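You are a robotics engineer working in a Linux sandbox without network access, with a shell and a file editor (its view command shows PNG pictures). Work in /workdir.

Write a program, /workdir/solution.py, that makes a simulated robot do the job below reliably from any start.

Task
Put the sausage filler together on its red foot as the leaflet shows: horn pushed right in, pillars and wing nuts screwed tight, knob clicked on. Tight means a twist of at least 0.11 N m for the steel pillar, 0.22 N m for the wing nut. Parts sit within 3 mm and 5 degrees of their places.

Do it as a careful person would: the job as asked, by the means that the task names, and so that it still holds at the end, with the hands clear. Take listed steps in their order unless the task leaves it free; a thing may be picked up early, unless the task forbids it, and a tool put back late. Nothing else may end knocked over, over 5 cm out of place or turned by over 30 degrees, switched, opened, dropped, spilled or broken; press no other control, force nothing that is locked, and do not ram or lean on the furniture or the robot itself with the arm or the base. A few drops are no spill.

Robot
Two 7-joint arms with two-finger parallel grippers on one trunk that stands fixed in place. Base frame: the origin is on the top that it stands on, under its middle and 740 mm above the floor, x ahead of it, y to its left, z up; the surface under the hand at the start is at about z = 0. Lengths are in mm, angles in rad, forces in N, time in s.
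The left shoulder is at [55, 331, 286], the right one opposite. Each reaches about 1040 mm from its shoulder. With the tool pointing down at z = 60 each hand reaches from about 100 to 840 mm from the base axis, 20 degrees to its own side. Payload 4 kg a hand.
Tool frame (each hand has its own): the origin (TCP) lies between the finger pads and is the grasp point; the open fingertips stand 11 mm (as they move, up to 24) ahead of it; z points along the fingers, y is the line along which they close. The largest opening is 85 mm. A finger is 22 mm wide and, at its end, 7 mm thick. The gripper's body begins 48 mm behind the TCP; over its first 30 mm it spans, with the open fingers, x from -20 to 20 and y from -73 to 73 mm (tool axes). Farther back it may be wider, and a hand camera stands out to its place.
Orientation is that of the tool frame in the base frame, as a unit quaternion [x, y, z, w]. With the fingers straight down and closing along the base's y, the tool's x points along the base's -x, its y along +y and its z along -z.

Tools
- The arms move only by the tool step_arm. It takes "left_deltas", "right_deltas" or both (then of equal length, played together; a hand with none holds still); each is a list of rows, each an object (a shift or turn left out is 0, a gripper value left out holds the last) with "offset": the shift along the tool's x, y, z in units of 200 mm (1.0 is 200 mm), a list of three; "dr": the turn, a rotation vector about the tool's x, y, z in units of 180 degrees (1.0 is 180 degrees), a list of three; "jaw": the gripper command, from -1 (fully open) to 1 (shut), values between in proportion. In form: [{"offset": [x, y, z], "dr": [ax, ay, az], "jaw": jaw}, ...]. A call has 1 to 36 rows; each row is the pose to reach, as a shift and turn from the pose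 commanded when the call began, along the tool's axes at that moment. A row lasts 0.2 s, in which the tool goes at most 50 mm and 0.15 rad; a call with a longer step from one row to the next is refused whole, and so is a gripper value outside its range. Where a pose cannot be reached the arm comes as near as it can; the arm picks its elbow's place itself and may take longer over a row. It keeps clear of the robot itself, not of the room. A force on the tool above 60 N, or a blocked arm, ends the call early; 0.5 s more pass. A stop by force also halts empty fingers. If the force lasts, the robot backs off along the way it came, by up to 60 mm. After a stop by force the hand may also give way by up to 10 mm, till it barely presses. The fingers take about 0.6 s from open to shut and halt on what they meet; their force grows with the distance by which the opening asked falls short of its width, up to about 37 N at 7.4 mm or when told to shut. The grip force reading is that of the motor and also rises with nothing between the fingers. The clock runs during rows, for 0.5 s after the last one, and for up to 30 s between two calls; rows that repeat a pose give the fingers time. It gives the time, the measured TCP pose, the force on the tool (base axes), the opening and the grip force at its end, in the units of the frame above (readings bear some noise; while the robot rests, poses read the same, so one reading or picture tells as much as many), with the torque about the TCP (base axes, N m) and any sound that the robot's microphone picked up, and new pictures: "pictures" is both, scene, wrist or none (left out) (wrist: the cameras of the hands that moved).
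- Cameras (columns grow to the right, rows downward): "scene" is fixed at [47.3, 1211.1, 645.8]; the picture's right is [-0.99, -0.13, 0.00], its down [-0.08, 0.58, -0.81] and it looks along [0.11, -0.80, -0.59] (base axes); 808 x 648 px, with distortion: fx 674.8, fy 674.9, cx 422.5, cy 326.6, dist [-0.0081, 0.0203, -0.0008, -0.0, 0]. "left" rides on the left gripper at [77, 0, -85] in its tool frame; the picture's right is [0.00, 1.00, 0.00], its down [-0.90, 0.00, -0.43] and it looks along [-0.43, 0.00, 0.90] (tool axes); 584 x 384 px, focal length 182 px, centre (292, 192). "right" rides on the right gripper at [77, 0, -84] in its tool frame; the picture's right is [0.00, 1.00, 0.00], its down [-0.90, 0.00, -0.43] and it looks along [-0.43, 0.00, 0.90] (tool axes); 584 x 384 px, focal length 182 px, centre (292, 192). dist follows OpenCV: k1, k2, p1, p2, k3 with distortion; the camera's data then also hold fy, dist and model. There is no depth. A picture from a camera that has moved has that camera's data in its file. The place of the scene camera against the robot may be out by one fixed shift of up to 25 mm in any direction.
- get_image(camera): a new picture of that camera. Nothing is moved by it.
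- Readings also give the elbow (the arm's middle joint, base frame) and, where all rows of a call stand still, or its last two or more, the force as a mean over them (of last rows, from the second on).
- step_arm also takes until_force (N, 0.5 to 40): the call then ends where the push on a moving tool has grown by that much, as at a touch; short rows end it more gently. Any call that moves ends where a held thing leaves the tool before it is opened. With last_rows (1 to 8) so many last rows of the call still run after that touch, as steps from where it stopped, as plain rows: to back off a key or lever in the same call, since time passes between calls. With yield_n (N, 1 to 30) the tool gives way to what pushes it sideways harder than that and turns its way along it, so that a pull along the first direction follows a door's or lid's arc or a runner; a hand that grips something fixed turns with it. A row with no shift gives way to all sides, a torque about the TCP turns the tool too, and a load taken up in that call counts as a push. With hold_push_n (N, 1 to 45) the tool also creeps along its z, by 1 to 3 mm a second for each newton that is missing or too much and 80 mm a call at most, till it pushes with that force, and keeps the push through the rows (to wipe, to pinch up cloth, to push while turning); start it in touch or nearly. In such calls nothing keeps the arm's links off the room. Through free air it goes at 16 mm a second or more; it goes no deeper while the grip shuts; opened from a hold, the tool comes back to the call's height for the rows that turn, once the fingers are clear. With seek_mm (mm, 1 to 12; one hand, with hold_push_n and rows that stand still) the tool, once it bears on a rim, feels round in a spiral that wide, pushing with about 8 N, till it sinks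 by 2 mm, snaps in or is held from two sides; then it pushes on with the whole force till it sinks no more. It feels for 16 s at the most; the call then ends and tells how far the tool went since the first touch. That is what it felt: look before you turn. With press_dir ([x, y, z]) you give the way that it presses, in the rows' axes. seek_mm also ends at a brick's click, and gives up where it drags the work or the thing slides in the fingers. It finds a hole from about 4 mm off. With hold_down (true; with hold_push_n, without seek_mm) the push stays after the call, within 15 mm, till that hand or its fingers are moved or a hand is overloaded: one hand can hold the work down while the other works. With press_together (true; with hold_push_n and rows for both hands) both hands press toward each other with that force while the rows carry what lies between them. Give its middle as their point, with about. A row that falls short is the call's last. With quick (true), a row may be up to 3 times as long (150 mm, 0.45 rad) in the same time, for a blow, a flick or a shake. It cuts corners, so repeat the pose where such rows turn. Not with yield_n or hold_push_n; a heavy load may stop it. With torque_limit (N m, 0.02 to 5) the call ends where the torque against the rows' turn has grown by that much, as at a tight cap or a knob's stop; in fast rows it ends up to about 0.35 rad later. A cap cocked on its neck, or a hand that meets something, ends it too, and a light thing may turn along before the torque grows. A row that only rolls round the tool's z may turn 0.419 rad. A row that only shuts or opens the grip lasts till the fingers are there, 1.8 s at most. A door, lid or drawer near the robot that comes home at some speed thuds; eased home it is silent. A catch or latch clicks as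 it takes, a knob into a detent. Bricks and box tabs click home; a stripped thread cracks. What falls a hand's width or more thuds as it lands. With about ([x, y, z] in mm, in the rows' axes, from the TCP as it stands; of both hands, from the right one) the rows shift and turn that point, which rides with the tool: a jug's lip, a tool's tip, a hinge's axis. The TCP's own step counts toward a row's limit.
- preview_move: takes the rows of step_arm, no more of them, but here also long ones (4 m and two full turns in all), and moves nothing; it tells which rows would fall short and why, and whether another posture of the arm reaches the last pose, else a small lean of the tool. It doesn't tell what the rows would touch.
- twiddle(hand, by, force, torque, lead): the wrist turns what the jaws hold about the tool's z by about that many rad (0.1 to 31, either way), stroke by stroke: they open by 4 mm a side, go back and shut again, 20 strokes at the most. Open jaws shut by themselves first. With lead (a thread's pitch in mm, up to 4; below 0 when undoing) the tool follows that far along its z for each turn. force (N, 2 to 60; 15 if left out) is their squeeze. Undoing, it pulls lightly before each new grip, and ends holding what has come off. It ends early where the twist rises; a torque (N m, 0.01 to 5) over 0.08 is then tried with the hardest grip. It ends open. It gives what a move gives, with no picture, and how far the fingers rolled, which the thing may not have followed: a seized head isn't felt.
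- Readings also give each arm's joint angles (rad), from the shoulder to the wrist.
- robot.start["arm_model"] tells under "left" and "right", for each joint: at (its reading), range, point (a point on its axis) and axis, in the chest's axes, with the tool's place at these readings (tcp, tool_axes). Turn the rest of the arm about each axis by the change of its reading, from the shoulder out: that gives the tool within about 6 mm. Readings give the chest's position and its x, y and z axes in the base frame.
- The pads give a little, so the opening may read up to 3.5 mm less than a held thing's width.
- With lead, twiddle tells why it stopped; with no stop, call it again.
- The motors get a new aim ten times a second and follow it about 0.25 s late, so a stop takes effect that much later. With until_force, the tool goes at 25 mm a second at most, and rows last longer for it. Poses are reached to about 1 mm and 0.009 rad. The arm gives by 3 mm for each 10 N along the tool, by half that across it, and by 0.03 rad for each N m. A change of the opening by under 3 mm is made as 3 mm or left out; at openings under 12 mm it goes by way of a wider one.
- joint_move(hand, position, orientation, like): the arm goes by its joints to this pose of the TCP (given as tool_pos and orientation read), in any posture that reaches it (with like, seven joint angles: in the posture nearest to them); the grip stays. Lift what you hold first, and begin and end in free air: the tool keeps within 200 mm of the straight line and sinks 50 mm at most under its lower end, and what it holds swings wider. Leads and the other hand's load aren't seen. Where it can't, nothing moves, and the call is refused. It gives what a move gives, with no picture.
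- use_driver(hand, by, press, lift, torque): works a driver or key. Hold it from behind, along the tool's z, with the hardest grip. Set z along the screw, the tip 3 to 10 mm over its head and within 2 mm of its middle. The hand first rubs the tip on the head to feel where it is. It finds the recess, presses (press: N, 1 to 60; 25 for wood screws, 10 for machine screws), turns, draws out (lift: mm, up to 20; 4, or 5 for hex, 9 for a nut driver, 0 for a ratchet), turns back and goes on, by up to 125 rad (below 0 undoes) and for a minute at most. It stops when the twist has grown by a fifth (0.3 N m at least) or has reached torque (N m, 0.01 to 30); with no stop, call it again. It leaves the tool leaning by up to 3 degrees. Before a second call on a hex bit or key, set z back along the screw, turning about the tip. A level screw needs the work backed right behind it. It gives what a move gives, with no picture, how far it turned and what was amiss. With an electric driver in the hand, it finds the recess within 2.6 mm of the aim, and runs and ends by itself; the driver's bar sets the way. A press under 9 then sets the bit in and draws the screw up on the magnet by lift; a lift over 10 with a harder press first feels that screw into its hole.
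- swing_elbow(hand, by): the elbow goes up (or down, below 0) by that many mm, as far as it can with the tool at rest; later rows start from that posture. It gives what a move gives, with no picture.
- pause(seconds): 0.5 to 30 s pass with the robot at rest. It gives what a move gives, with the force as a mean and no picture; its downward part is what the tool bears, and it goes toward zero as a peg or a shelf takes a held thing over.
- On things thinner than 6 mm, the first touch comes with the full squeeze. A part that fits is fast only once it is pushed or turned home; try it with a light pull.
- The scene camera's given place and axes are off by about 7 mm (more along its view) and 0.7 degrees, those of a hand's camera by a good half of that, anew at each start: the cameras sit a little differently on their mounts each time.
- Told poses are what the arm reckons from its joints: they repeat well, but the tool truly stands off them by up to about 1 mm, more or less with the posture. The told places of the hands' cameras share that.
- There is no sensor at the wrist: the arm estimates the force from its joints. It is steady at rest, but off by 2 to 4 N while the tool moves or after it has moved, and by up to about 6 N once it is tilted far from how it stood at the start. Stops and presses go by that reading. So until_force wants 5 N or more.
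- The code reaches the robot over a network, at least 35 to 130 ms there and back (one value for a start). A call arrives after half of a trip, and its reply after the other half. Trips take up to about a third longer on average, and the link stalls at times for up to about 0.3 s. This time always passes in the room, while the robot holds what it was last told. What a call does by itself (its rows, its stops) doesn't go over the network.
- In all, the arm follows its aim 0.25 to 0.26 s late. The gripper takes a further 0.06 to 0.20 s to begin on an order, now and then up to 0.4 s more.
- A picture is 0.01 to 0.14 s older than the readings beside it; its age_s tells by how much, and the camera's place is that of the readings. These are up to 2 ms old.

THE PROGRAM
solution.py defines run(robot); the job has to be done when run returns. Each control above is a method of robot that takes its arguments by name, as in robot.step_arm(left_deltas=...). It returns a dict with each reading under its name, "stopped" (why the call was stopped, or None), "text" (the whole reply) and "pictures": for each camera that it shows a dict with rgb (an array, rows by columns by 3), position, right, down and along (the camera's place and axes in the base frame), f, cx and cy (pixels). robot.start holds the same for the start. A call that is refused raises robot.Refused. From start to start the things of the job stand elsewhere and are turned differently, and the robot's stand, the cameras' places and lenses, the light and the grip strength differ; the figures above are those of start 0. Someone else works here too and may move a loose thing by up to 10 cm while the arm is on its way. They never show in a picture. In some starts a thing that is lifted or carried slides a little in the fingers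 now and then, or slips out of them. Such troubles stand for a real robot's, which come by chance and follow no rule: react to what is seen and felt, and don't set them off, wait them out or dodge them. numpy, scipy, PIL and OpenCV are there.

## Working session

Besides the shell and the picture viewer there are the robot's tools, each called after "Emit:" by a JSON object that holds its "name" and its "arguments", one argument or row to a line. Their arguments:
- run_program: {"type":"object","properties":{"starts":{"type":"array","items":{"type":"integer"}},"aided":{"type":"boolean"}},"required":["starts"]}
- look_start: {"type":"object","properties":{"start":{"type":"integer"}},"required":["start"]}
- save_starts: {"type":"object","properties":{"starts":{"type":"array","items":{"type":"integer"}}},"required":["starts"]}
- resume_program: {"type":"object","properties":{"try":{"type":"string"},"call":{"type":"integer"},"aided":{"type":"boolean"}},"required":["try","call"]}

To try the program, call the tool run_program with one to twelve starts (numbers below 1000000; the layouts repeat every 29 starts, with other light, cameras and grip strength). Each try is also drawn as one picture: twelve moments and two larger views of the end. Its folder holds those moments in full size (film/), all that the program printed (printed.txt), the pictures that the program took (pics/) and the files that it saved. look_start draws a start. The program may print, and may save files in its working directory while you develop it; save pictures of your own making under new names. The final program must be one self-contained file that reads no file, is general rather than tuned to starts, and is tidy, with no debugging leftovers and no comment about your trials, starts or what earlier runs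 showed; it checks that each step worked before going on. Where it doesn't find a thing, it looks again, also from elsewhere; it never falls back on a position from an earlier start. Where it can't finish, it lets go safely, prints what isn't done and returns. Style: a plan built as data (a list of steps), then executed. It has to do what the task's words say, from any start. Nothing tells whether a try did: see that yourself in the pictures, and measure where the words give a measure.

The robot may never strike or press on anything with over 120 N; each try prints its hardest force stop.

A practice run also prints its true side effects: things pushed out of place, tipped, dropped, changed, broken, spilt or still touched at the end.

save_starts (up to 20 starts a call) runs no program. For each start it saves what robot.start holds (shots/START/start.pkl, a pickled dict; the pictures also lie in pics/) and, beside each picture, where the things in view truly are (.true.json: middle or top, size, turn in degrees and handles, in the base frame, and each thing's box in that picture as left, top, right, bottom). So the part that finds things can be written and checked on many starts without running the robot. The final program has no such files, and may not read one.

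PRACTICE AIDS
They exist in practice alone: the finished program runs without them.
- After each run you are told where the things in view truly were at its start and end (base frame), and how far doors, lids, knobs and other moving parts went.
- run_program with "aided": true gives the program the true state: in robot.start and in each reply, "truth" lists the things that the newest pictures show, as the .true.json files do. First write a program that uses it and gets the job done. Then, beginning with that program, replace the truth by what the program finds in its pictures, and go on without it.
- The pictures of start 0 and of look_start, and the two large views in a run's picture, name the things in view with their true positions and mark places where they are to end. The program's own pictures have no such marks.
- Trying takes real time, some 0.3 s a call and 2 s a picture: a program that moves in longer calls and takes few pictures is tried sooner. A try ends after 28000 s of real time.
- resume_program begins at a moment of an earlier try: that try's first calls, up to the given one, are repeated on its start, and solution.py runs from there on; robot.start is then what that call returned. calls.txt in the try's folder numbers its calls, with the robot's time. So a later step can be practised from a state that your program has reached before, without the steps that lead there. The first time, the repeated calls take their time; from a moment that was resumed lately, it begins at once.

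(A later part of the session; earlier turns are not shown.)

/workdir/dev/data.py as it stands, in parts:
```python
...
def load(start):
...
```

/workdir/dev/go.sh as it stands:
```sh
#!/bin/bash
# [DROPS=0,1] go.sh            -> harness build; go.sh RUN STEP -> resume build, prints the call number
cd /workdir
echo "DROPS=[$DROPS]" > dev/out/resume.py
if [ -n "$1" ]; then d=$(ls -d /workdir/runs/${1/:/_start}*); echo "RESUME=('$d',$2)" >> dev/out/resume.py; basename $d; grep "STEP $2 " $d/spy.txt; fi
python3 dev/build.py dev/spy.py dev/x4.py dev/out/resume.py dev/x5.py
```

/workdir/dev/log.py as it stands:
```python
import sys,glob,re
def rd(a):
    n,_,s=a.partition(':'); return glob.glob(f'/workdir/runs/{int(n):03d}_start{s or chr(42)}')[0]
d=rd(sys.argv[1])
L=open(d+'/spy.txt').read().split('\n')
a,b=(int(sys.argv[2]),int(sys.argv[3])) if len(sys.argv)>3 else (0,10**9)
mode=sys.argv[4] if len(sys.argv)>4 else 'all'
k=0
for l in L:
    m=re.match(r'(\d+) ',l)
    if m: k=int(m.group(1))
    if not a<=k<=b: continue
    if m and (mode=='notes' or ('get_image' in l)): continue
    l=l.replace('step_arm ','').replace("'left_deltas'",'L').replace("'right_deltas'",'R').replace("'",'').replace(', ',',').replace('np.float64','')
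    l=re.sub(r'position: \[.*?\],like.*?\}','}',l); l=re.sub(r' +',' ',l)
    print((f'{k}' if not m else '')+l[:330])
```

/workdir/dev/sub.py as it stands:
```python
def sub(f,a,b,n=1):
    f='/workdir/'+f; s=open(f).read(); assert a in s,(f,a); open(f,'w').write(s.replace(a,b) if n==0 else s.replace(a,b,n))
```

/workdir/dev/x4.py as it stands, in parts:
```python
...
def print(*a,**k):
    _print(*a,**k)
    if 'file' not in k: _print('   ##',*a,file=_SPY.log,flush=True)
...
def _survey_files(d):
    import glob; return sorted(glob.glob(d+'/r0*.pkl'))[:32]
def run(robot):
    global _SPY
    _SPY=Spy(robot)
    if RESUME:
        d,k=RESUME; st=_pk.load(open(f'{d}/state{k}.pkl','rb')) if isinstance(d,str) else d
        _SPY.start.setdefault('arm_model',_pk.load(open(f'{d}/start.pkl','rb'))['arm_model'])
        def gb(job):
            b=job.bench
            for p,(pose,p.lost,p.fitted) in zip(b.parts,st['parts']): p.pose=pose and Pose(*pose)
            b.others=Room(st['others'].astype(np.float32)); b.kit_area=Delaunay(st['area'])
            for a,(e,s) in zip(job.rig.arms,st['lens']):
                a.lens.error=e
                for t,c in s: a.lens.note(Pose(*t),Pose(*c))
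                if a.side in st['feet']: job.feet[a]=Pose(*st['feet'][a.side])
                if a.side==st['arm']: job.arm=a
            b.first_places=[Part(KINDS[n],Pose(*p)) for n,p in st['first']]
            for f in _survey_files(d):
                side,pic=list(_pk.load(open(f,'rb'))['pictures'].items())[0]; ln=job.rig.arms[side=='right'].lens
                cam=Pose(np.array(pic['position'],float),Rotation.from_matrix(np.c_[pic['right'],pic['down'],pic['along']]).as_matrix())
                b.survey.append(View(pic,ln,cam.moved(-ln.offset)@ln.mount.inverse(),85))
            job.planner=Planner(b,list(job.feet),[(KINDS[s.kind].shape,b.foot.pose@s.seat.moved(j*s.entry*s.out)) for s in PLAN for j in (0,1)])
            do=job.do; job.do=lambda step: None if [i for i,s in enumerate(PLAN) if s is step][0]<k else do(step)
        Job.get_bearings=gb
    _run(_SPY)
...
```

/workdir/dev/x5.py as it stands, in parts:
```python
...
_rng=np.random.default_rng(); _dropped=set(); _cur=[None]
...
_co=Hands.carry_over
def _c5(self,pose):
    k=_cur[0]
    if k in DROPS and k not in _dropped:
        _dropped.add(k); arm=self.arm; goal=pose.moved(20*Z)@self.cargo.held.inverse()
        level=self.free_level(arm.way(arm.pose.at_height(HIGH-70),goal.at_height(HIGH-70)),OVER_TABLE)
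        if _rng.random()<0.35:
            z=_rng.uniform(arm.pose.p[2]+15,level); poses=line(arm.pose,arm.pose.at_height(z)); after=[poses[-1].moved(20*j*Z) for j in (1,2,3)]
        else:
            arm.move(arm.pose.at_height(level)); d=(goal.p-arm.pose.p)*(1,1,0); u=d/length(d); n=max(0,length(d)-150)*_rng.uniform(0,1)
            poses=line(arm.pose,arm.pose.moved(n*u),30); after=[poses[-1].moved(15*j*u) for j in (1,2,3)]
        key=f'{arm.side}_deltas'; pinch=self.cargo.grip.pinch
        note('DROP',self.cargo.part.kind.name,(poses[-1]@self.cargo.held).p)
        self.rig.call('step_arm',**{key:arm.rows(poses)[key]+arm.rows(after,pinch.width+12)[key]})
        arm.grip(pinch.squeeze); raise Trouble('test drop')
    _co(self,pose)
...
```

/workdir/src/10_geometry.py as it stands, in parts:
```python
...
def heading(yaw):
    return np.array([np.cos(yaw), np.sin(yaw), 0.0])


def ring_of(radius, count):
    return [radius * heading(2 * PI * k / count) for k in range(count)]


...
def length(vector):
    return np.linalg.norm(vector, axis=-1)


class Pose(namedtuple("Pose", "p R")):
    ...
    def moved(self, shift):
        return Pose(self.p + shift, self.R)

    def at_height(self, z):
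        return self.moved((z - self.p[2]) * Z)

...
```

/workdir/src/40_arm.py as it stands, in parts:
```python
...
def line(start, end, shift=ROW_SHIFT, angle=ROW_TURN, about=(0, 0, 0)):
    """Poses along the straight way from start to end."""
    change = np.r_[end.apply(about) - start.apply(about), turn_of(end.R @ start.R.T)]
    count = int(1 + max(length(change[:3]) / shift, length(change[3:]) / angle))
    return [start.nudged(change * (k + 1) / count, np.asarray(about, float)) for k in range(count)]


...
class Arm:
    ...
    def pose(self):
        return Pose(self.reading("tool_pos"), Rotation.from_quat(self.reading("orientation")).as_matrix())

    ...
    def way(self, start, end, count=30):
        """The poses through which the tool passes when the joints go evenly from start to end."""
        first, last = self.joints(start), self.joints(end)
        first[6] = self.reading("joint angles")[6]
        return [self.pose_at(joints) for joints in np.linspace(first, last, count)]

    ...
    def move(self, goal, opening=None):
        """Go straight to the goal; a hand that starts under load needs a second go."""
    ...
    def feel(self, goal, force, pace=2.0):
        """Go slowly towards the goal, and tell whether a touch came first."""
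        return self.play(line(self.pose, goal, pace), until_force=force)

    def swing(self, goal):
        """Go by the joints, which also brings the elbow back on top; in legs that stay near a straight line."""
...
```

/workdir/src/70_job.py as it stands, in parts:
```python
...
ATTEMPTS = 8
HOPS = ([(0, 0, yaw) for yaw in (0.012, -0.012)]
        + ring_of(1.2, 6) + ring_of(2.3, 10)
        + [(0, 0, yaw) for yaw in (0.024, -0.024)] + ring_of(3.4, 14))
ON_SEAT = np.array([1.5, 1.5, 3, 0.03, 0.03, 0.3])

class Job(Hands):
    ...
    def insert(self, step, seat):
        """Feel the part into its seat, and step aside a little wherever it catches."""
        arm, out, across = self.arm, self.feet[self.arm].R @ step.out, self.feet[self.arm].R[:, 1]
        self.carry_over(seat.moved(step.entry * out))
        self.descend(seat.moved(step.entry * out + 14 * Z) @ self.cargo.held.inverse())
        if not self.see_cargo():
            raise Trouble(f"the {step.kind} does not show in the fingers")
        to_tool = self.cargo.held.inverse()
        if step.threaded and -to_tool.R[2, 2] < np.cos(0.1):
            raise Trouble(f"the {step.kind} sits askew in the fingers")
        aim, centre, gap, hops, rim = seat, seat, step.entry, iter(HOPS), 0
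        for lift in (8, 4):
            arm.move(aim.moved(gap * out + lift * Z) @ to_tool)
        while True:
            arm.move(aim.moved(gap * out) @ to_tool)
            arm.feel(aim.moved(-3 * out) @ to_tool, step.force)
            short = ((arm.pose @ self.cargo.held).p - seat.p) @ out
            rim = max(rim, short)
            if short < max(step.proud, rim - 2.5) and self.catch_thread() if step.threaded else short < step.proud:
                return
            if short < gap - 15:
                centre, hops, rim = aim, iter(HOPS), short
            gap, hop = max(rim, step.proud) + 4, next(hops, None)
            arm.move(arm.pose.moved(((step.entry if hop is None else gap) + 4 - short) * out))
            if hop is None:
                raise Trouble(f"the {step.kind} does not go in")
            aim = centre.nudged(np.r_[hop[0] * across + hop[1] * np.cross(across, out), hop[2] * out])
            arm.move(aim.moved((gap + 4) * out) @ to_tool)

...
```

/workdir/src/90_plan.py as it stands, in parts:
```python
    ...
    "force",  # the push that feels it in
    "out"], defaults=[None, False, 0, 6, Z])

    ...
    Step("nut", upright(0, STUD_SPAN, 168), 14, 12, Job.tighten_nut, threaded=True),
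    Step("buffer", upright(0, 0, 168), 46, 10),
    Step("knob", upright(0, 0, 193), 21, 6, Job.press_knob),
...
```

```bash
cd /workdir/dev && cat > p.py <<'EOF'
from sub import sub
sub('src/70_job.py','''HOPS = ([(0, 0, yaw) for yaw in (0.012, -0.012)]
        + ring_of(1.2, 6) + ring_of(2.3, 10)
        + [(0, 0, yaw) for yaw in (0.024, -0.024)] + ring_of(3.4, 14))
''','''SPIRAL = [0.72 * np.sqrt(k) * heading(2.4 * k) for k in range(1, 50)]
HOPS = [0.012 * Z, -0.012 * Z, *SPIRAL[:16], 0.024 * Z, -0.024 * Z, *SPIRAL[16:]]  # two shifts and a turn
''')
sub('src/70_job.py','''            arm.feel(aim.moved(-3 * out) @ to_tool, step.force)
            short = ((arm.pose @ self.cargo.held).p - seat.p) @ out
''','''            for force in (step.force, 2.5 * step.force):
                arm.feel(aim.moved(-3 * out) @ to_tool, force)
                short = ((arm.pose @ self.cargo.held).p - seat.p) @ out
                if not step.proud < short < step.snug:
                    break
''')
sub('src/90_plan.py','''    "out"], defaults=[None, False, 0, 6, Z])''','''    "snug",  # from how far out it may need a firmer push
    "out"], defaults=[None, False, 0, 6, 0, Z])''')
sub('src/90_plan.py','46, 10),','46, 10, snug=33),')
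sub('dev/x5.py','''        if _rng.random()<0.35:''','''        u=_rng.random()
        if u>0.75:
            _co(self,pose); z=_rng.uniform(goal.p[2],arm.pose.p[2]); poses=line(arm.pose,arm.pose.at_height(z),8); after=[poses[-1]]*3
        elif u<0.3:''')
sub('dev/x5.py','''arm.move(arm.pose.at_height(level)); d=(goal.p-arm.pose.p)*(1,1,0); u=d/length(d); n=max(0,length(d)-150)*_rng.uniform(0,1)
            poses=line(arm.pose,arm.pose.moved(n*u),30); after=[poses[-1].moved(15*j*u) for j in (1,2,3)]''',
'''arm.move(arm.pose.at_height(level)); W=arm.way(arm.pose,goal.at_height(level)); j=_rng.integers(2,28)
            arm.swing(W[j]); poses=[arm.pose]; after=[arm.pose.moved(i*np.clip(W[j+1].p-W[j].p,-8,8)) for i in (1,2,3)]''')
EOF
python3 p.py; grep -l crack ../runs/*/spy.txt; grep -c "not where it was" ../runs/*/spy.txt | grep -v ":0"; cat > t8.py <<'EOF'
from lib import *
for d in sorted(glob.glob('/workdir/runs/0[34]*')):
    try: T0=pickle.load(open(d+'/start.pkl','rb'))['truth']
    except Exception: continue
    seen=set()
    for f in sorted(glob.glob(d+'/r0*.pkl'))[:42]:
        for t in pickle.load(open(f,'rb')).get('truth') or []:
            same=[length(np.subtract(t['centre'],u['centre'])) for u in T0 if u['name']==t['name']]
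            if same and 8<min(same) and t['name'] not in seen and not any(w in t['name'] for w in ('link','notched','peg','screw')) and (len(same)>1 or not any(w in t['name'] for w in ('pillar','nut'))):
                seen.add(t['name']); print(d[-11:],f[-8:-4],t['name'],t['centre'],round(min(same)))
EOF
python3 t8.py | grep -i "ring\|barrel\|piston\|crossbar\|buffer\|horn\|pillar\|wing nut\|knob" | head -30; cd ..; DROPS=0,1,2,3,4,5,6,7,8,9,10 dev/go.sh
```

```text
../runs/041_start59/spy.txt:5
../runs/041_start79/spy.txt:1
../runs/042_start59/spy.txt:3
../runs/045_start61/spy.txt:1
../runs/045_start88/spy.txt:1
039_start47 0015 orange seal ring [312.0, -30.0, 101.0] 255
039_start47 0045 steel barrel [310.0, -30.0, 140.0] 203
039_start47 0068 white piston [311.0, -30.0, 239.0] 338
039_start47 0093 red crossbar [310.0, -31.0, 233.0] 322
039_start47 0117 wing nut [310.0, -92.0, 204.0] 378
039_start47 0385 rubber buffer [311.0, -30.0, 233.0] 359
040_start47 0016 wing nut [310.0, -92.0, 205.0] 379
040_start47 0235 rubber buffer [311.0, -30.0, 234.0] 360
040_start47 0257 wooden push knob [311.0, -30.0, 243.0] 284
041_start58 0091 white filling horn [188.0, 470.0, 49.0] 294
041_start59 0069 white piston [127.0, -24.0, 17.0] 96
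041_start59 0069 steel pillar [258.0, 268.0, 16.0] 112
042_start59 0089 white piston [124.0, -24.0, 18.0] 97
042_start59 0089 steel pillar [236.0, 261.0, 16.0] 112
042_start69 0090 steel barrel [420.0, 341.0, 61.0] 343
042_start69 0107 red crossbar [329.0, 180.0, 23.0] 297
043_start69 0093 steel barrel [420.0, 340.0, 62.0] 344
043_start69 0111 red crossbar [329.0, 182.0, 24.0] 296
045_start61 0094 white filling horn [350.0, 101.0, 28.0] 508
046_start61 0093 white filling horn [200.0, 660.0, 28.0] 135
046_start62 0093 white piston [361.0, 630.0, 83.0] 243
046_start62 0111 white filling horn [420.0, 231.0, 29.0] 435
047_start62 0022 orange seal ring [310.0, 369.0, 59.0] 10
```

Emit:
{"name": "run_program", "arguments": {
  "starts": [66,70],
  "aided": true
}}

```text
start 66: the program ran to its end; ended at 2998 s after 1253 calls; force stops 0; side effects: wj piston on the floor; wj piston was dropped, not set down; wj beam was dropped, not set down; wj barrel was dropped, not set down; picture: runs/049_start66/film.png
truly, at the start (base frame, mm): orange seal ring middle [185.0, 217.0, 4.0], turned 114.0 degrees; steel barrel middle [298.0, 126.0, 45.0], turned -130.0 degrees; white piston middle [175.0, 122.0, 66.0], turned 133.0 degrees; red crossbar middle [145.0, 405.0, 7.0], turned 97.0 degrees; rubber buffer middle [524.0, 67.0, 7.0], turned -145.0 degrees; white filling horn middle [340.0, 647.0, 13.0], turned -119.0 degrees; steel pillar middle [272.0, 530.0, 88.0], turned -106.0 degrees; steel pillar middle [330.0, 514.0, 88.0], turned -106.0 degrees; wing nut middle [206.0, 609.0, 11.0], turned 125.0 degrees; wing nut middle [241.0, 710.0, 11.0], turned -30.0 degrees; wooden push knob middle [449.0, 155.0, 17.0], turned 152.0 degrees; white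 back panel middle [332.0, 825.0, 112.0], turned 90.0 degrees; clear front panel middle [372.0, 825.0, 112.0], turned 90.0 degrees; notched end panel middle [412.0, 825.0, 112.0], turned 90.0 degrees; green resistor block middle [364.0, 4.0, 11.0], turned -87.0 degrees; blue link middle [302.0, 3.0, 8.0], turned -87.0 degrees
truly, at the end (base frame, mm): orange seal ring middle [310.0, 369.0, 59.0], turned -44.0 degrees; steel barrel middle [458.0, 273.0, 29.0], turned -172.0 degrees; white piston middle [-237.0, 520.0, -723.0], turned -116.0 degrees; red crossbar middle [128.0, 402.0, 14.0], turned 109.0 degrees; rubber buffer middle [369.0, 209.0, 7.0], turned 53.0 degrees; white filling horn middle [220.0, 370.0, 32.0], turned -90.0 degrees; steel pillar middle [310.0, 432.0, 102.0], turned -59.0 degrees; steel pillar middle [310.0, 308.0, 102.0], turned -90.0 degrees; wing nut middle [324.0, 634.0, 11.0], turned 30.0 degrees; wing nut middle [242.0, 709.0, 11.0], turned -30.0 degrees; wooden push knob middle [449.0, 155.0, 17.0], turned 152.0 degrees; green resistor block middle [364.0, 4.0, 11.0], turned -87.0 degrees; blue link middle [302.0, 3.0, 8.0], turned -87.0 degrees; blue link middle [240.0, 5.0, 8.0], turned -94.0 degrees; sausage filler leaflet middle [549.0, 466.0, 133.0], turned -82.0 degrees; blue link middle [295.0, -77.0, 8.0], turned -89.0 degrees
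horn: test drop
horn: the grip on the crossbar reads 14.0 mm
horn: done
pillar: test drop
pillar: done
pillar: test drop
pillar: done
ring: test drop
ring: done
barrel: test drop
barrel: there is no room to move the barrel
barrel: there is no room to move the barrel
barrel: there is no room to move the barrel
barrel: there is no room to move the barrel
barrel: there is no room to move the barrel
barrel: there is no room to move the barrel
barrel: there is no room to move the barrel
FAILED the barrel could not be fitted
barrel: done
piston: test drop
piston: no loose piston is to be seen
piston: the piston is not where it was
piston: the piston is not where it was
piston: no loose piston is to be seen
piston: no loose piston is to be seen
piston: no loose piston is to be seen
piston: no loose piston is to be seen
FAILED the piston could not be fitted
piston: done
crossbar: the grip on the crossbar reads 14.0 mm
crossbar: the piston is not where it was
crossbar: the piston is not where it was
crossbar: the grip on the crossbar reads 14.0 mm
crossbar: the grip on the crossbar reads 14.0 mm
crossbar: the grip on the crossbar reads 14.0 mm
crossbar: the grip on the crossbar reads 14.0 mm
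crossbar: the crossbar is not where it was
FAILED the crossbar could not be fitted
crossbar: done
nut: test drop
nut: done
nut: test drop
nut: there is no room to move the nut
nut: the grip on the nut reads 26.7 mm
nut: the grip on the nut reads 25.7 mm
nut: done
buffer: test drop
buffer: done
knob: the left hand was held up at [353. 202. 225.]
knob: the left hand was held up at [352. 203. 229.]
knob: the left hand was held up at [350. 204. 233.]
knob: the left hand was held up at [348. 205. 238.]
knob: the left hand was held up at [347. 206. 243.]
knob: the left hand was held up at [345. 206. 248.]
knob: the left hand was held up at [343. 207. 252.]
knob: the left hand was held up at [342. 208. 256.]
FAILED the knob could not be fitted
knob: done

start 70: the program crashed; ended at 1373 s after 509 calls; force stops 0; side effects: wj piston is still touched; picture: runs/049_start70/film.png
truly, at the start (base frame, mm): orange seal ring middle [143.0, -87.0, 4.0], turned -82.0 degrees; steel barrel middle [124.0, 58.0, 45.0], turned -129.0 degrees; white piston middle [254.0, -111.0, 66.0], turned -85.0 degrees; red crossbar middle [166.0, 294.0, 7.0], turned -89.0 degrees; rubber buffer middle [328.0, -100.0, 7.0], turned 166.0 degrees; white filling horn middle [258.0, 336.0, 13.0], turned -86.0 degrees; steel pillar middle [341.0, 227.0, 88.0], turned -79.0 degrees; steel pillar middle [400.0, 238.0, 88.0], turned -79.0 degrees; wing nut middle [261.0, 397.0, 11.0], turned 116.0 degrees; wing nut middle [515.0, 370.0, 11.0], turned -148.0 degrees; wooden push knob middle [377.0, -191.0, 17.0], turned 120.0 degrees; notched end panel middle [452.0, 525.0, 112.0], turned 90.0 degrees; pillar block middle [370.0, 232.0, 13.0], turned 11.0 degrees; notched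 end panel middle [412.0, 525.0, 112.0], turned 90.0 degrees; clear front panel middle [372.0, 525.0, 112.0], turned 90.0 degrees; white back panel middle [332.0, 525.0, 112.0], turned 90.0 degrees
truly, at the end (base frame, mm): orange seal ring middle [487.0, 134.0, 20.0], turned -117.0 degrees; steel barrel middle [400.0, 387.0, 29.0], turned -1.0 degrees; white piston middle [315.0, 51.0, 252.0], turned 142.0 degrees; red crossbar middle [166.0, 294.0, 7.0], turned -89.0 degrees; rubber buffer middle [328.0, -100.0, 7.0], turned 166.0 degrees; white filling horn middle [220.0, 70.0, 32.0], turned -90.0 degrees; steel pillar middle [361.0, -33.0, 9.0], turned 89.0 degrees; steel pillar middle [310.0, 8.0, 106.0], turned -142.0 degrees; wing nut middle [261.0, 397.0, 11.0], turned 116.0 degrees; wing nut middle [515.0, 370.0, 11.0], turned -148.0 degrees; wooden push knob middle [270.0, -229.0, 17.0], turned 117.0 degrees; pillar block middle [369.0, 232.0, 13.0], turned 10.0 degrees; sausage filler leaflet middle [606.0, 51.0, 133.0], turned -82.0 degrees; circuit leaflet middle [569.0, -580.0, 133.0], turned -90.0 degrees
t drop
horn: done
pillar: test drop
pillar: the left arm was held up at [308.   7. 189.]
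pillar: the part slipped out of the fingers
pillar: the pillar is not where it was
pillar: something is in the way at [320.  18. 203.]
pillar: something is in the way at [321.  12. 190.]
pillar: something is in the way at [389. -34.  97.]
pillar: something is in the way at [391. -34.  46.]
FAILED the pillar could not be fitted
pillar: done
pillar: something is in the way at [388. -34.  98.]
pillar: something is in the way at [388. -33.  98.]
pillar: something is in the way at [390. -34.  46.]
pillar: something is in the way at [391. -35.  47.]
pillar: something is in the way at [392. -35.  48.]
pillar: something is in the way at [388. -33. 113.]
pillar: something is in the way at [388. -34. 100.]
pillar: something is in the way at [391. -34.  48.]
FAILED the pillar could not be fitted
pillar: done
ring: test drop
ring: done
barrel: test drop
barrel: done
Traceback (most recent call last):
  File "solution.py", line 1674, in run
    _run(_SPY)
    ~~~~^^^^^^
  File "solution.py", line 1544, in run
    job.do(left[0])
    ~~~~~~^^^^^^^^^
  File "solution.py", line 1683, in _d5
    try: _do5(self,step)
         ~~~~^^^^^^^^^^^
  File "solution.py", line 1642, in _d
    _do(self,step)
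    ~~~^^^^^^^^^^^
  File "solution.py", line 1488, in do
    if self.carry_out(step):
       ~~~~~~~~~~~~~~^^^^^^
  File "solution.py", line 1694, in _cy5
    return _cy(self,step)
  File "solution.py", line 1469, in carry_out
    self.insert(step, seat)
    ~~~~~~~~~~~^^^^^^^^^^^^
  File "solution.py", line 1600, in h
    r=g(self,*a,**k)
  File "solution.py", line 1340, in insert
    self.carry_over(seat.moved(step.entry * out))
    ~~~~~~~~~~~~~~~^^^^^^^^^^^^^^^^^^^^^^^^^^^^^^
  File "solution.py", line 1705, in _c5
    _co(self,pose); z=_rng.uniform(goal.p[2],arm.pose.p[2]); poses=line(arm.pose,arm.pose.at_height(z),8); after=[poses[-1]]*3
                      ~~~~~~~~~~~~^^^^^^^^^^^^^^^^^^^^^^^^^
  File "numpy/random/_generator.pyx", line 1098, in numpy.random._generator.Generator.uniform
  File "numpy/random/_common.pyx", line 635, in numpy.random._common.cont
  File "numpy/random/_common.pyx", line 433, in numpy.random._common.check_constraint
ValueError: high - low < 0
```

```bash
cd /workdir; python3 dev/log.py 49:70 0 330 | grep -n "DROP\|##\|# search\|> take\|truth\|stopped\|feel True\|sightings pillar" | cut -d: -f2- | grep -v "^88\|^8[0-7] " | cut -c1-250 | head -70
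```

```text
70 # search foot (array([300., 69., 38.]),no truth)
79 # fit foot n=8 sup=0.70 moved [ 1.94 1.54 -0. ] no truth
91 # fit foot n=11 sup=0.74 moved [ 0.65 -0.31 -0. ] no truth
91 # sightings pillar [(0.44,0.81,341,227,88),(0.39,0.76,401,238,88),(0.34,0.74,341,228,72),(0.3,0.71,402,238,72)]
91 # search block (array([371.,233., 8.]),err [ 0.75 0.69 -5. ] yaw 10.6/11.0 tilt 0.0/0 z0 [0.0,25.0])
91 # search horn (array([259.,336., 13.]),err [ 0.51 0.25 -0.36] yaw 3.8/-86.0 tilt 0.0/90 z0 [0.0,25.0])
91 # search pillar (array([341.,227., 88.]),err [ 0.33 -0.04 0.2 ] yaw 7.0/-79.0 tilt 0.0/0 z0 [16.0,161.0])
91 # search pillar (array([401.,238., 88.]),err [0.54 0.38 0.2 ] yaw 13.4/-79.0 tilt 0.0/0 z0 [16.0,161.0])
91 # search ring (array([143.,-86., 4.]),err [0.47 0.58 0. ] yaw -0.0/-82.0 tilt 0.0/0 z0 [0.0,8.0])
91 # search barrel (array([125., 58., 45.]),err [0.8 0.14 0. ] yaw -0.0/-129.0 tilt 0.0/0 z0 [0.0,90.0])
91 # search piston (array([ 254.,-111., 66.]),err [-0.22 0.21 0. ] yaw -0.0/-85.0 tilt 0.0/0 z0 [0.0,132.0])
91 # search crossbar (array([167.,295., 7.]),err [0.9 0.52 0. ] yaw 90.6/-89.0 tilt 0.0/0 z0 [0.0,14.0])
91 # search nut (array([262.,398., 10.]),err [ 0.69 0.76 -0.75] yaw 116.4/116.0 tilt 0.0/0 z0 [0.0,21.0])
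91 # search nut (array([515.,370., 10.]),err [-0.11 0.26 -0.75] yaw 32.0/-148.0 tilt 0.0/0 z0 [0.0,21.0])
91 # search buffer (array([327.,-99., 7.]),err [-0.81 0.74 0. ] yaw -0.0/166.0 tilt 0.0/0 z0 [0.0,14.0])
91 # search knob (array([ 378.,-191., 16.]),err [ 0.86 0.25 -0.5 ] yaw -0.0/120.0 tilt 0.0/0 z0 [0.0,33.0])
91 # > take barrel right tilt 7 fits False [124.8 58.14 0. ]->[420. -69.91 0. ]
106 # DROP barrel [348.53 -8.17 98.22]
108 ## horn: test drop
119 # search barrel (array([ 302.,-171., 29.]),err [0.29 0.89 0. ] yaw -71.3/19.0 tilt 90.0/90 z0 [0.0,58.0])
119 # truth {name: white filling horn,centre: [258.0,336.0,13.0],size: [29.0,25.0,102.0],yaw: -86.0,tilt: 90,foot_top_z: [0.0,25.0]}
119 # > take horn left tilt 15 fits True [258.51 336.25 0.14]->[221.92 70.12 21.5 ]
141 326.2 {L: 19,until_force: 8} p=[238.1,69.8,49.5] F=[-0.9,-2.1,0.3] T=[-0.01,-0.09,-0.2] w=28.8 g=40.1 q=0.75,0.60,-0.04,2.10,-0.29,0.65,-0.54 stopped in row 19 (left hand): the force on the tool changed by as much as was asked; the commanded pose
141 # feel True short [-4.41 0.12 0.21] [220.26 70.35 21.87]
145 ## horn: done
145 # > take pillar left tilt 0 fits True [400.54 238.38 16. ]->[310.9 8.09 30. ]
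157 # DROP pillar [310.67 8.17 81.45]
159 ## pillar: test drop
161 ## pillar: the left arm was held up at [308. 7. 189.]
163 ## pillar: the part slipped out of the fingers
174 # sightings pillar [(0.14,0.44,386,222,12),(0.11,0.51,282,-179,72),(0.1,0.59,284,-210,88),(0.1,0.56,281,-225,85)]
174 # search pillar (array([ 282.,-179., 72.]),err [ -27.65 -187.36 -33.8 ] yaw 0.4/-79.0 tilt 0.0/0 z0 [34.0,178.0])
174 # truth {name: steel pillar,centre: [340.0,227.0,88.0],size: [19.0,20.0,144.0],yaw: -79.0,tilt: 0,foot_top_z: [16.0,161.0]}
174 # truth {name: steel pillar,centre: [310.0,8.0,106.0],size: [19.0,20.0,144.0],yaw: -79.0,tilt: 0,foot_top_z: [34.0,178.0]}
174 # > take pillar left tilt 0 fits True [ 282.35 -179.36 0. ]->[310.9 8.09 30. ]
176 ## pillar: the pillar is not where it was
190 # sightings pillar [(0.19,0.52,104,-331,76),(0.08,0.36,297,-250,14),(0.07,0.5,112,-317,88),(0.05,0.37,62,-359,19)]
190 # search pillar (array([ 104.,-331., 76.]),err [-206.36 -338.54 -29.58] yaw 7.7/-79.0 tilt 4.1/0 z0 [34.0,178.0])
190 # search knob (array([ 270.,-228., 16.]),err [ 0.34 0.64 -0.5 ] yaw -0.0/118.0 tilt 0.0/0 z0 [0.0,33.0])
190 # truth {name: steel pillar,centre: [340.0,227.0,88.0],size: [19.0,20.0,144.0],yaw: -79.0,tilt: 0,foot_top_z: [16.0,161.0]}
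190 # truth {name: steel pillar,centre: [310.0,8.0,106.0],size: [19.0,20.0,144.0],yaw: -79.0,tilt: 0,foot_top_z: [34.0,178.0]}
190 # > take pillar left tilt 0 fits True [341.5 226.74 16. ]->[310.9 8.09 30. ]
205 517.6 {L: 8,until_force: 9} p=[319.9,18.1,202.7] F=[0.3,0.3,-3.0] T=[0.2,-0.3,0.04] w=16.9 g=39.2 q=0.93,0.35,0.04,1.78,0.03,1.02,-0.40 stops so far: 1 | stopped in row 4 (left hand): the force on the tool changed by as much as was asked; the com
205 # feel True short [ 8.63 10.23 31.2 ] [321.86 22. 94.29]
205 ## pillar: something is in the way at [320. 18. 203.]
211 535.1 {L: 24,until_force: 5} p=[430.1,61.0,109.0] F=[0.2,2.3,-1.0] T=[-0.21,0.02,0.09] w=16.9 g=40.1 q=0.61,0.57,-0.04,1.78,0.05,0.77,2.47 stops so far: 1 | stopped in row 11 (left hand): the force on the tool changed by as much as was asked; the
211 # feel True short [-0.33 0.47 30.63] [430.65 60.56 0.63]
222 # truth {name: steel pillar,centre: [433.0,60.0,72.0],size: [19.0,20.0,144.0],yaw: -90.0,tilt: 0,foot_top_z: [0.0,145.0]}
222 # truth {name: steel pillar,centre: [310.0,8.0,106.0],size: [19.0,20.0,144.0],yaw: -71.0,tilt: 0,foot_top_z: [34.0,178.0]}
222 # > take pillar left tilt 0 fits True [432.97 60.12 -0. ]->[310.9 8.09 30. ]
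234 578.5 {L: 5,until_force: 9} p=[320.7,12.3,189.7] F=[2.3,-0.8,-1.8] T=[0.42,0.08,-0.06] w=16.9 g=39.4 q=0.89,0.36,0.00,1.82,0.02,0.95,-0.92 stops so far: 1 | stopped in row 3 (left hand): the force on the tool changed by as much as was asked; the 
234 # feel True short [10.35 4.21 18.9 ] [323.41 12.32 81.93]
234 ## pillar: something is in the way at [321. 12. 190.]
239 587.6 {L: 24,until_force: 5} p=[420.3,-70.3,108.2] F=[-0.6,-1.5,-3.0] T=[0.24,-0.04,-0.01] w=16.9 g=39.7 q=0.78,0.76,-0.02,1.39,-0.06,1.04,-0.77 stops so far: 1 | stopped in row 11 (left hand): the force on the tool changed by as much as was aske
239 # feel True short [ 1.03 -0.09 30.47] [423.96 -70.05 0.53]
250 # sightings pillar [(0.38,0.71,362,-33,10),(0.37,0.7,362,-33,10),(0.18,0.46,372,225,15),(0.15,0.5,311,8,97)]
250 # search pillar (array([362.,-33., 10.]),err [0.53 0.08 0.9 ] yaw 178.3/89.0 tilt 90.0/90 z0 [-5.0,23.0])
250 # truth {name: steel pillar,centre: [361.0,-33.0,9.0],size: [19.0,20.0,144.0],yaw: 89.0,tilt: 90,foot_top_z: [-5.0,23.0]}
250 # truth {name: steel pillar,centre: [310.0,8.0,106.0],size: [19.0,20.0,144.0],yaw: -74.0,tilt: 0,foot_top_z: [34.0,178.0]}
250 # > take pillar left tilt 45 fits False [433.7 -35. 9.9]->[ 410. -139.91 0. ]
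255 653.8 {L: 31,until_force: 9} p=[388.6,-34.0,97.4] F=[0.5,-4.0,0.3] T=[0.44,-0.06,0.29] w=26.3 g=0.0 q=1.30,0.68,0.05,2.10,1.50,0.70,0.53 stops so far: 1 | stopped in row 29 (left hand): the force on the tool changed by as much as was asked; the c
255 # feel True short [ 1.35 0.12 21.54] 
255 ## pillar: something is in the way at [389. -34. 97.]
266 # truth {name: steel pillar,centre: [361.0,-33.0,9.0],size: [19.0,20.0,144.0],yaw: 89.0,tilt: 90,foot_top_z: [-5.0,23.0]}
266 # truth {name: steel pillar,centre: [310.0,8.0,106.0],size: [19.0,20.0,144.0],yaw: -80.0,tilt: 0,foot_top_z: [34.0,178.0]}
266 # > take pillar right tilt 60 fits False [433.76 -34.81 9.9 ]->[380. 350.09 0. ]
277 711.7 {R: 9,until_force: 9} p=[390.9,-33.9,46.2] F=[-3.4,-2.1,0.7] T=[0.02,-0.23,0.29] w=27.4 g=0.0 q=1.36,0.70,0.48,2.21,1.45,0.13,0.66 stops so far: 1 | stopped in row 9 (right hand): the force on the tool changed by as much as was asked; the c
277 # feel True short [ 1.97 -0.56 13.93] 
277 ## pillar: something is in the way at [391. -34. 46.]
277 ## FAILED the pillar could not be fitted
```

```bash
cd /workdir && python3 dev/log.py 49:66 80 1300 | grep "DROP\|##\|# search\|> take\|# truth\|sightings" | cut -c1-190 | awk '{k=$2 $3 $4 $5; if (seen[k]++<4 || /DROP|search/) print}' | head -120
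```

```text
90 # DROP crossbar [144.6 405.58 153.46]
92 ## horn: test drop
102 # sightings crossbar [(0.21,0.82,134,403,7),(0.11,0.47,342,362,8),(0.06,0.45,342,379,9),(0.03,0.41,277,379,10)]
102 # search crossbar (array([134.,403., 7.]),err [-0.92 -1.24 -7. ] yaw 110.2/108.0 tilt 0.0/90 z0 [0.0,28.0])
102 # truth {name: white filling horn,centre: [340.0,647.0,13.0],size: [29.0,25.0,102.0],yaw: -119.0,tilt: 90,foot_top_z: [0.0,25.0]}
102 # > take crossbar left tilt 45 fits False [134.08 402.76 0. ]->[410. 290.18 0. ]
112 ## horn: the grip on the crossbar reads 14.0 mm
123 # truth {name: white filling horn,centre: [340.0,647.0,13.0],size: [29.0,25.0,102.0],yaw: -119.0,tilt: 90,foot_top_z: [0.0,25.0]}
123 # > take horn left tilt 7 fits False [339.67 647.08 0.14]->[390. 220.18 0.14]
138 # > take horn left tilt 22 fits True [390. 220.18 0.14]->[221.29 370.04 21.5 ]
162 ## horn: done
162 # > take pillar left tilt 0 fits True [329.99 514.87 16. ]->[310.39 308.18 30. ]
174 # DROP pillar [341.15 422.04 101. ]
176 ## pillar: test drop
186 # sightings pillar [(0.26,0.55,272,530,89),(0.23,0.58,341,419,83),(0.19,0.56,341,419,88),(0.05,0.55,287,179,88)]
186 # search pillar (array([341.,419., 83.]),err [-0.34 0.43 -0.71] yaw 36.9/-55.0 tilt 0.1/0 z0 [12.0,157.0])
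186 # truth {name: steel pillar,centre: [272.0,530.0,88.0],size: [19.0,20.0,144.0],yaw: -106.0,tilt: 0,foot_top_z: [16.0,161.0]}
186 # truth {name: steel pillar,centre: [341.0,419.0,84.0],size: [19.0,20.0,144.0],yaw: -55.0,tilt: 0,foot_top_z: [12.0,157.0]}
186 # > take pillar left tilt 0 fits True [340.8 419.47 11.09]->[310.39 308.18 30. ]
214 ## pillar: done
214 # > take pillar left tilt 0 fits True [272.22 529.68 16. ]->[310.2 432.18 30. ]
226 # DROP pillar [278.73 520.2 80.5 ]
228 ## pillar: test drop
238 # sightings pillar [(0.38,0.68,278,517,88),(0.33,0.67,278,517,86),(0.07,0.51,131,386,72),(0.05,0.56,313,324,87)]
238 # search pillar (array([278.,517., 88.]),err [0.01 0.13 0.2 ] yaw -2.6/-95.0 tilt 0.0/0 z0 [16.0,161.0])
238 # truth {name: steel pillar,centre: [278.0,517.0,88.0],size: [19.0,20.0,144.0],yaw: -95.0,tilt: 0,foot_top_z: [16.0,161.0]}
238 # truth {name: steel pillar,centre: [310.0,308.0,102.0],size: [19.0,20.0,144.0],yaw: -90.0,tilt: 0,foot_top_z: [30.0,175.0]}
238 # > take pillar left tilt 0 fits True [278.01 517.13 16. ]->[310.2 432.18 30. ]
266 ## pillar: done
266 # > take ring left tilt 22 fits False [185.3 217.09 0. ]->[320. 640.18 0. ]
279 # DROP ring [319.82 640.52 91.6 ]
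281 ## ring: test drop
292 # sightings ring [(0.25,0.37,316,639,4),(0.01,0.17,499,749,4),(-0.0,0.17,127,707,4),(-0.0,0.16,400,520,4)]
292 # search ring (array([316.,639., 4.]),err [-0.51 -0.1 0. ] yaw -0.0/-97.0 tilt 0.0/0 z0 [0.0,8.0])
292 # truth {name: orange seal ring,centre: [317.0,639.0,4.0],size: [60.0,60.0,8.0],yaw: -97.0,tilt: 0,foot_top_z: [0.0,8.0]}
292 # > take ring left tilt 0 fits True [316.49 638.9 0. ]->[310.29 370.18 55. ]
325 ## ring: done
325 # > take barrel left tilt 7 fits True [298.99 127.09 0. ]->[310.29 370.18 63. ]
337 # DROP barrel [329.71 310.64 200.1 ]
339 ## barrel: test drop
350 # sightings barrel [(0.35,0.59,459,275,29),(0.07,0.43,467,296,29),(0.03,0.39,293,520,30),(0.02,0.59,207,120,38)]
350 # search barrel (array([459.,275., 29.]),err [-0.45 0.71 0. ] yaw -80.7/-171.0 tilt 90.0/90 z0 [-12.0,70.0])
350 ## barrel: there is no room to move the barrel
360 ## barrel: there is no room to move the barrel
370 ## barrel: there is no room to move the barrel
380 ## barrel: there is no room to move the barrel
407 ## FAILED the barrel could not be fitted
408 ## barrel: done
408 # > take piston left tilt 7 fits True [174.94 122.69 0. ]->[310.29 370.18 75. ]
420 # DROP piston [310.7 316.91 200.7 ]
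422 ## piston: test drop
435 # sightings piston [(0.07,0.41,91,341,73),(0.05,0.35,498,296,17),(0.04,0.34,495,316,17),(0.04,0.28,221,373,67)]
435 # search piston LOST
435 # truth {name: white piston,centre: [-237.0,520.0,-723.0],size: [51.0,51.0,132.0],yaw: -116.0,tilt: 100,foot_top_z: [-770.0,-676.0]}
468 # sightings piston [(0.06,0.52,244,5,66),(0.05,0.54,299,-77,66),(0.04,0.56,240,-79,66),(0.04,0.55,305,3,66)]
468 # search piston LOST
501 # sightings piston [(0.07,0.49,336,1006,17),(0.07,0.47,336,1004,17),(0.07,0.47,336,1004,17),(0.06,0.48,216,372,67)]
501 # search piston LOST
501 ## piston: no loose piston is to be seen
510 # sightings piston [(0.03,0.36,511,917,17),(0.02,0.43,538,692,17),(0.01,0.54,487,660,66),(0.01,0.41,171,1004,17)]
510 # search piston LOST
510 # truth {name: white piston,centre: [-237.0,520.0,-723.0],size: [51.0,51.0,132.0],yaw: -116.0,tilt: 100,foot_top_z: [-770.0,-676.0]}
544 # sightings piston [(0.06,0.55,299,-77,66),(0.06,0.52,244,5,66),(0.04,0.56,235,-80,66),(0.04,0.43,115,1071,17)]
544 # search piston LOST
577 # sightings piston [(0.11,0.46,409,-209,17),(0.07,0.48,335,1021,17),(0.07,0.46,335,977,17),(0.07,0.46,335,941,17)]
577 # search piston (array([ 409.,-209., 17.]),err [ 645.99 -728.84 739.76] yaw 89.4/-116.0 tilt 99.4/100 z0 [-770.0,-676.0])
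577 # > take piston left tilt 60 fits False [ 408.31 -273.95 27.54]->[320. 640.18 0. ]
580 ## piston: the piston is not where it was
589 # > take piston left tilt 60 fits False [ 405.77 -274.33 27.54]->[320. 640.18 0. ]
596 ## piston: the piston is not where it was
607 # sightings piston [(0.03,0.42,323,-400,17),(0.01,0.44,395,-164,66),(0.01,0.41,349,-153,17),(-0.0,0.49,361,-80,66)]
607 # search piston LOST
639 # sightings piston [(0.05,0.52,244,5,66),(0.04,0.55,240,-80,66),(0.04,0.54,299,-78,66),(0.04,0.43,115,1070,17)]
639 # search piston LOST
672 # sightings piston [(0.1,0.41,334,850,17),(0.07,0.49,336,1018,17),(0.07,0.46,336,1002,17),(0.07,0.46,336,1000,17)]
672 # search piston LOST
672 ## piston: no loose piston is to be seen
681 # sightings piston [(0.06,0.55,489,654,66),(0.03,0.37,513,917,17),(0.02,0.41,538,690,17),(0.01,0.41,169,1004,17)]
681 # search piston LOST
715 # sightings piston [(0.06,0.54,299,-77,66),(0.05,0.51,244,5,66),(0.04,0.55,236,-79,66),(0.04,0.44,115,1070,17)]
715 # search piston LOST
748 # sightings piston [(0.08,0.49,336,1021,17),(0.08,0.43,336,863,17),(0.07,0.47,336,1001,17),(0.06,0.44,336,909,17)]
748 # search piston LOST
748 ## piston: no loose piston is to be seen
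757 # sightings piston [(0.06,0.55,488,653,66),(0.03,0.37,512,899,17),(0.02,0.4,536,691,17),(0.01,0.41,184,1004,17)]
757 # search piston LOST
791 # sightings piston [(0.05,0.52,243,4,66),(0.04,0.54,299,-77,66),(0.04,0.44,115,1070,17),(0.03,0.55,305,3,66)]
791 # search piston LOST
824 # sightings piston [(0.06,0.48,335,1019,17),(0.06,0.46,335,1004,17),(0.06,0.46,335,990,17),(0.06,0.46,334,942,17)]
824 # search piston LOST
824 ## piston: no loose piston is to be seen
833 # sightings piston [(0.05,0.54,488,653,66),(0.04,0.36,512,918,17),(0.02,0.4,537,692,17),(0.01,0.43,531,1014,66)]
833 # search piston LOST
867 # sightings piston [(0.06,0.55,299,-77,66),(0.05,0.52,244,5,66),(0.04,0.44,114,1070,17),(0.03,0.55,238,-79,66)]
867 # search piston LOST
900 # sightings piston [(0.07,0.48,336,1021,17),(0.06,0.47,336,996,17),(0.06,0.43,335,917,17),(0.06,0.43,335,863,17)]
900 # search piston LOST
900 ## FAILED the piston could not be fitted
901 ## piston: done
901 # > take crossbar left tilt 45 fits False [132.56 402.86 0. ]->[330. 610.18 0. ]
910 ## crossbar: the grip on the crossbar reads 14.0 mm
921 # sightings piston [(0.11,0.41,94,333,69),(0.1,0.42,40,276,17),(0.09,0.44,43,287,18),(0.08,0.43,89,358,76)]
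921 # search piston (array([ 94.,333., 69.]),err [ 331.44 -186.94 792.19] yaw 0.0/-116.0 tilt 9.0/100 z0 [-770.0,-676.0])
921 # truth {name: red crossbar,centre: [135.0,404.0,14.0],size: [156.0,28.0,14.0],yaw: 108.0,tilt: 90,foot_top_z: [0.0,28.0]}
921 # > take crossbar left tilt 45 fits False [132.7 390.6 0. ]->[330. 610.18 0. ]
925 ## crossbar: the piston is not where it was
934 # sightings piston [(0.1,0.45,-19,332,68),(0.1,0.37,46,323,20),(0.07,0.42,83,349,66),(0.07,0.42,-33,345,17)]
934 # search piston (array([-19.,332., 68.]),err [ 218.49 -188.41 790.58] yaw 0.1/-116.0 tilt 3.9/100 z0 [-770.0,-676.0])
934 # truth {name: red crossbar,centre: [135.0,404.0,14.0],size: [156.0,28.0,14.0],yaw: 108.0,tilt: 90,foot_top_z: [0.0,28.0]}
934 # > take crossbar left tilt 45 fits False [129.33 401.52 0. ]->[330. 610.18 0. ]
937 ## crossbar: the piston is not where it was
947 # sightings piston [(0.09,0.42,89,343,68),(0.08,0.44,54,289,28),(0.08,0.4,38,269,19),(0.07,0.41,53,287,27)]
947 # search piston LOST
947 # truth {name: red crossbar,centre: [135.0,404.0,14.0],size: [156.0,28.0,14.0],yaw: 108.0,tilt: 90,foot_top_z: [0.0,28.0]}
956 # sightings piston [(0.06,0.46,54,302,66),(0.06,0.42,93,338,72),(0.06,0.39,48,338,24),(0.06,0.38,48,315,23)]
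956 # search piston LOST
956 # truth {name: red crossbar,centre: [135.0,404.0,14.0],size: [156.0,28.0,14.0],yaw: 108.0,tilt: 90,foot_top_z: [0.0,28.0]}
967 ## crossbar: the grip on the crossbar reads 14.0 mm
978 # sightings piston [(0.08,0.43,88,345,68),(0.07,0.44,54,290,28),(0.07,0.41,40,268,18),(0.07,0.4,82,314,74)]
978 # search piston LOST
```

```bash
cd /workdir && python3 dev/log.py 49:66 1225 1246 | grep -v "# fit\|confirm" | cut -c1-330 | head -40
```

```text
1225 2973.7 {L: 20,until_force: 5} p=[355.2,201.4,26.8] F=[0.9,1.6,0.5] T=[-0.11,0.01,0.04] w=22.4 g=4.8 q=1.18,1.13,-0.20,2.37,1.49,1.19,2.72 stopped in row 9 (left hand): the force on the tool changed by as much as was asked; the commanded pose now lies on the rows line,as far along as the tool got
1225 # feel True short [ 1.91 0.98 26.74] [370.91 210.53 -3.99]
1225 # > let_go 
1226 2974.6 {L: 1} p=[355.3,201.3,27.3] F=[0.8,2.1,0.5] T=[-0.13,0.0,-0.1] w=35.9 g=0.1 q=1.18,1.13,-0.20,2.37,1.49,1.19,2.73 
1226 # NOFIT ok err [1. 1.18 0. ] yaw 30.0/53.0 tilt 0.0/0 z0 [0.0,14.0]
1226 ## buffer: done
1226 # =========== STEP 10 knob at spy call 1226
1226 # > take knob left tilt 0 fits True [449.83 155.71 0. ]->[310.29 370.18 193. ]
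1227 2978.1 {L: 6} p=[354.1,201.4,221.5] F=[2.1,1.5,-0.8] T=[-0.07,-0.05,-0.09] w=35.9 g=0.0 q=0.50,0.94,-1.34,2.37,1.15,2.05,3.06 left hand out of reach,approached as far as the arm can: row 6 (row 6: joint 6,7 at its end (1 is at the shoulder); short by 40.0 mm and 0.0 rad)
1228 2978.9 {L: 1} p=[353.1,202.0,224.6] F=[1.3,1.2,-0.3] T=[-0.08,-0.06,-0.14] w=35.9 g=0.1 q=0.50,0.93,-1.34,2.38,1.15,2.05,3.06 left hand out of reach,approached as far as the arm can: row 1 (row 1: joint 6,7 at its end (1 is at the shoulder); short by 38.0 mm and 0.0 rad)
1228 ## knob: the left hand was held up at [353. 202. 225.]
1228 # > recover 
1229 2979.8 {L: 1} p=[353.1,202.0,224.5] F=[1.3,1.1,-0.3] T=[-0.07,-0.07,-0.13] w=40.0 g=0.1 q=0.50,0.93,-1.34,2.38,1.15,2.05,3.06 
1229 # > look_round 
1229 # > circle 
1230 2980.6 {L: 2} p=[352.2,202.6,226.5] F=[1.2,1.2,0.0] T=[-0.05,-0.14,-0.19] w=40.0 g=0.1 q=0.50,0.92,-1.35,2.38,1.14,2.05,3.06 left hand out of reach,approached as far as the arm can: row 1 (row 1: joint 6,7 at its end (1 is at the shoulder); short by 32.0 mm and 0.0 rad)
1231 2981.4 {L: 2} p=[352.3,202.6,228.9] F=[1.3,1.5,-0.6] T=[-0.07,-0.17,-0.18] w=40.0 g=0.1 q=0.50,0.92,-1.36,2.37,1.14,2.05,3.07 left hand out of reach,approached as far as the arm can: row 1 (row 1: joint 6,7 at its end (1 is at the shoulder); short by 31.0 mm and 0.0 rad)
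1231 ## knob: the left hand was held up at [352. 203. 229.]
1231 # > recover 
1232 2982.1 {L: 1} p=[352.3,202.5,228.9] F=[1.3,1.5,-0.6] T=[-0.06,-0.18,-0.18] w=40.0 g=0.1 q=0.50,0.92,-1.36,2.37,1.14,2.05,3.07 
1232 # > look_round 
1232 # > circle 
1233 2982.9 {L: 2} p=[351.3,203.0,230.9] F=[2.0,2.3,-1.4] T=[-0.02,-0.17,-0.2] w=40.0 g=0.0 q=0.50,0.91,-1.36,2.38,1.13,2.05,3.06 left hand out of reach,approached as far as the arm can: row 1 (row 1: joint 6,7 at its end (1 is at the shoulder); short by 30.0 mm and 0.0 rad)
1234 2983.6 {L: 2} p=[350.3,203.7,233.1] F=[1.4,2.2,-0.9] T=[0.04,-0.14,-0.24] w=40.0 g=0.1 q=0.50,0.90,-1.36,2.38,1.13,2.05,3.06 left hand out of reach,approached as far as the arm can: row 1 (row 1: joint 6,7 at its end (1 is at the shoulder); short by 29.0 mm and 0.0 rad)
1234 ## knob: the left hand was held up at [350. 204. 233.]
1234 # > recover 
1235 2984.4 {L: 1} p=[350.3,203.7,232.9] F=[1.3,2.2,-0.9] T=[0.02,-0.14,-0.25] w=40.0 g=0.0 q=0.50,0.90,-1.36,2.38,1.13,2.05,3.06 
1235 # > look_round 
1235 # > circle 
1236 2985.1 {L: 2} p=[349.4,203.9,236.1] F=[1.2,1.5,0.0] T=[0.04,0.0,-0.18] w=40.0 g=0.1 q=0.50,0.90,-1.37,2.38,1.12,2.05,3.06 left hand out of reach,approached as far as the arm can: row 1 (row 1: joint 6,7 at its end (1 is at the shoulder); short by 28.0 mm and 0.0 rad)
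1237 2985.9 {L: 2} p=[348.4,204.6,237.9] F=[1.3,1.1,-0.3] T=[0.06,-0.03,-0.1] w=40.0 g=0.1 q=0.50,0.89,-1.37,2.38,1.11,2.05,3.06 left hand out of reach,approached as far as the arm can: row 1 (row 1: joint 6,7 at its end (1 is at the shoulder); short by 26.0 mm and 0.0 rad)
1237 ## knob: the left hand was held up at [348. 205. 238.]
1237 # > recover 
1238 2986.6 {L: 1} p=[348.5,204.5,237.9] F=[1.3,1.1,-0.3] T=[0.05,-0.03,-0.09] w=40.0 g=0.1 q=0.50,0.89,-1.37,2.38,1.11,2.05,3.06 
1238 # > look_round 
1238 # > circle 
1239 2987.4 {L: 2} p=[348.0,205.1,240.8] F=[0.4,1.4,0.1] T=[0.02,-0.1,-0.19] w=40.0 g=0.1 q=0.50,0.88,-1.38,2.38,1.11,2.05,3.06 left hand out of reach,approached as far as the arm can: row 1 (row 1: joint 6,7 at its end (1 is at the shoulder); short by 26.0 mm and 0.0 rad)
1240 2988.2 {L: 2} p=[346.7,205.7,243.3] F=[1.0,1.6,-0.3] T=[0.05,-0.12,-0.18] w=40.0 g=0.1 q=0.50,0.87,-1.38,2.38,1.10,2.05,3.06 left hand out of reach,approached as far as the arm can: row 1 (row 1: joint 6,7 at its end (1 is at the shoulder); short by 24.0 mm and 0.0 rad)
1240 ## knob: the left hand was held up at [347. 206. 243.]
1240 # > recover 
```

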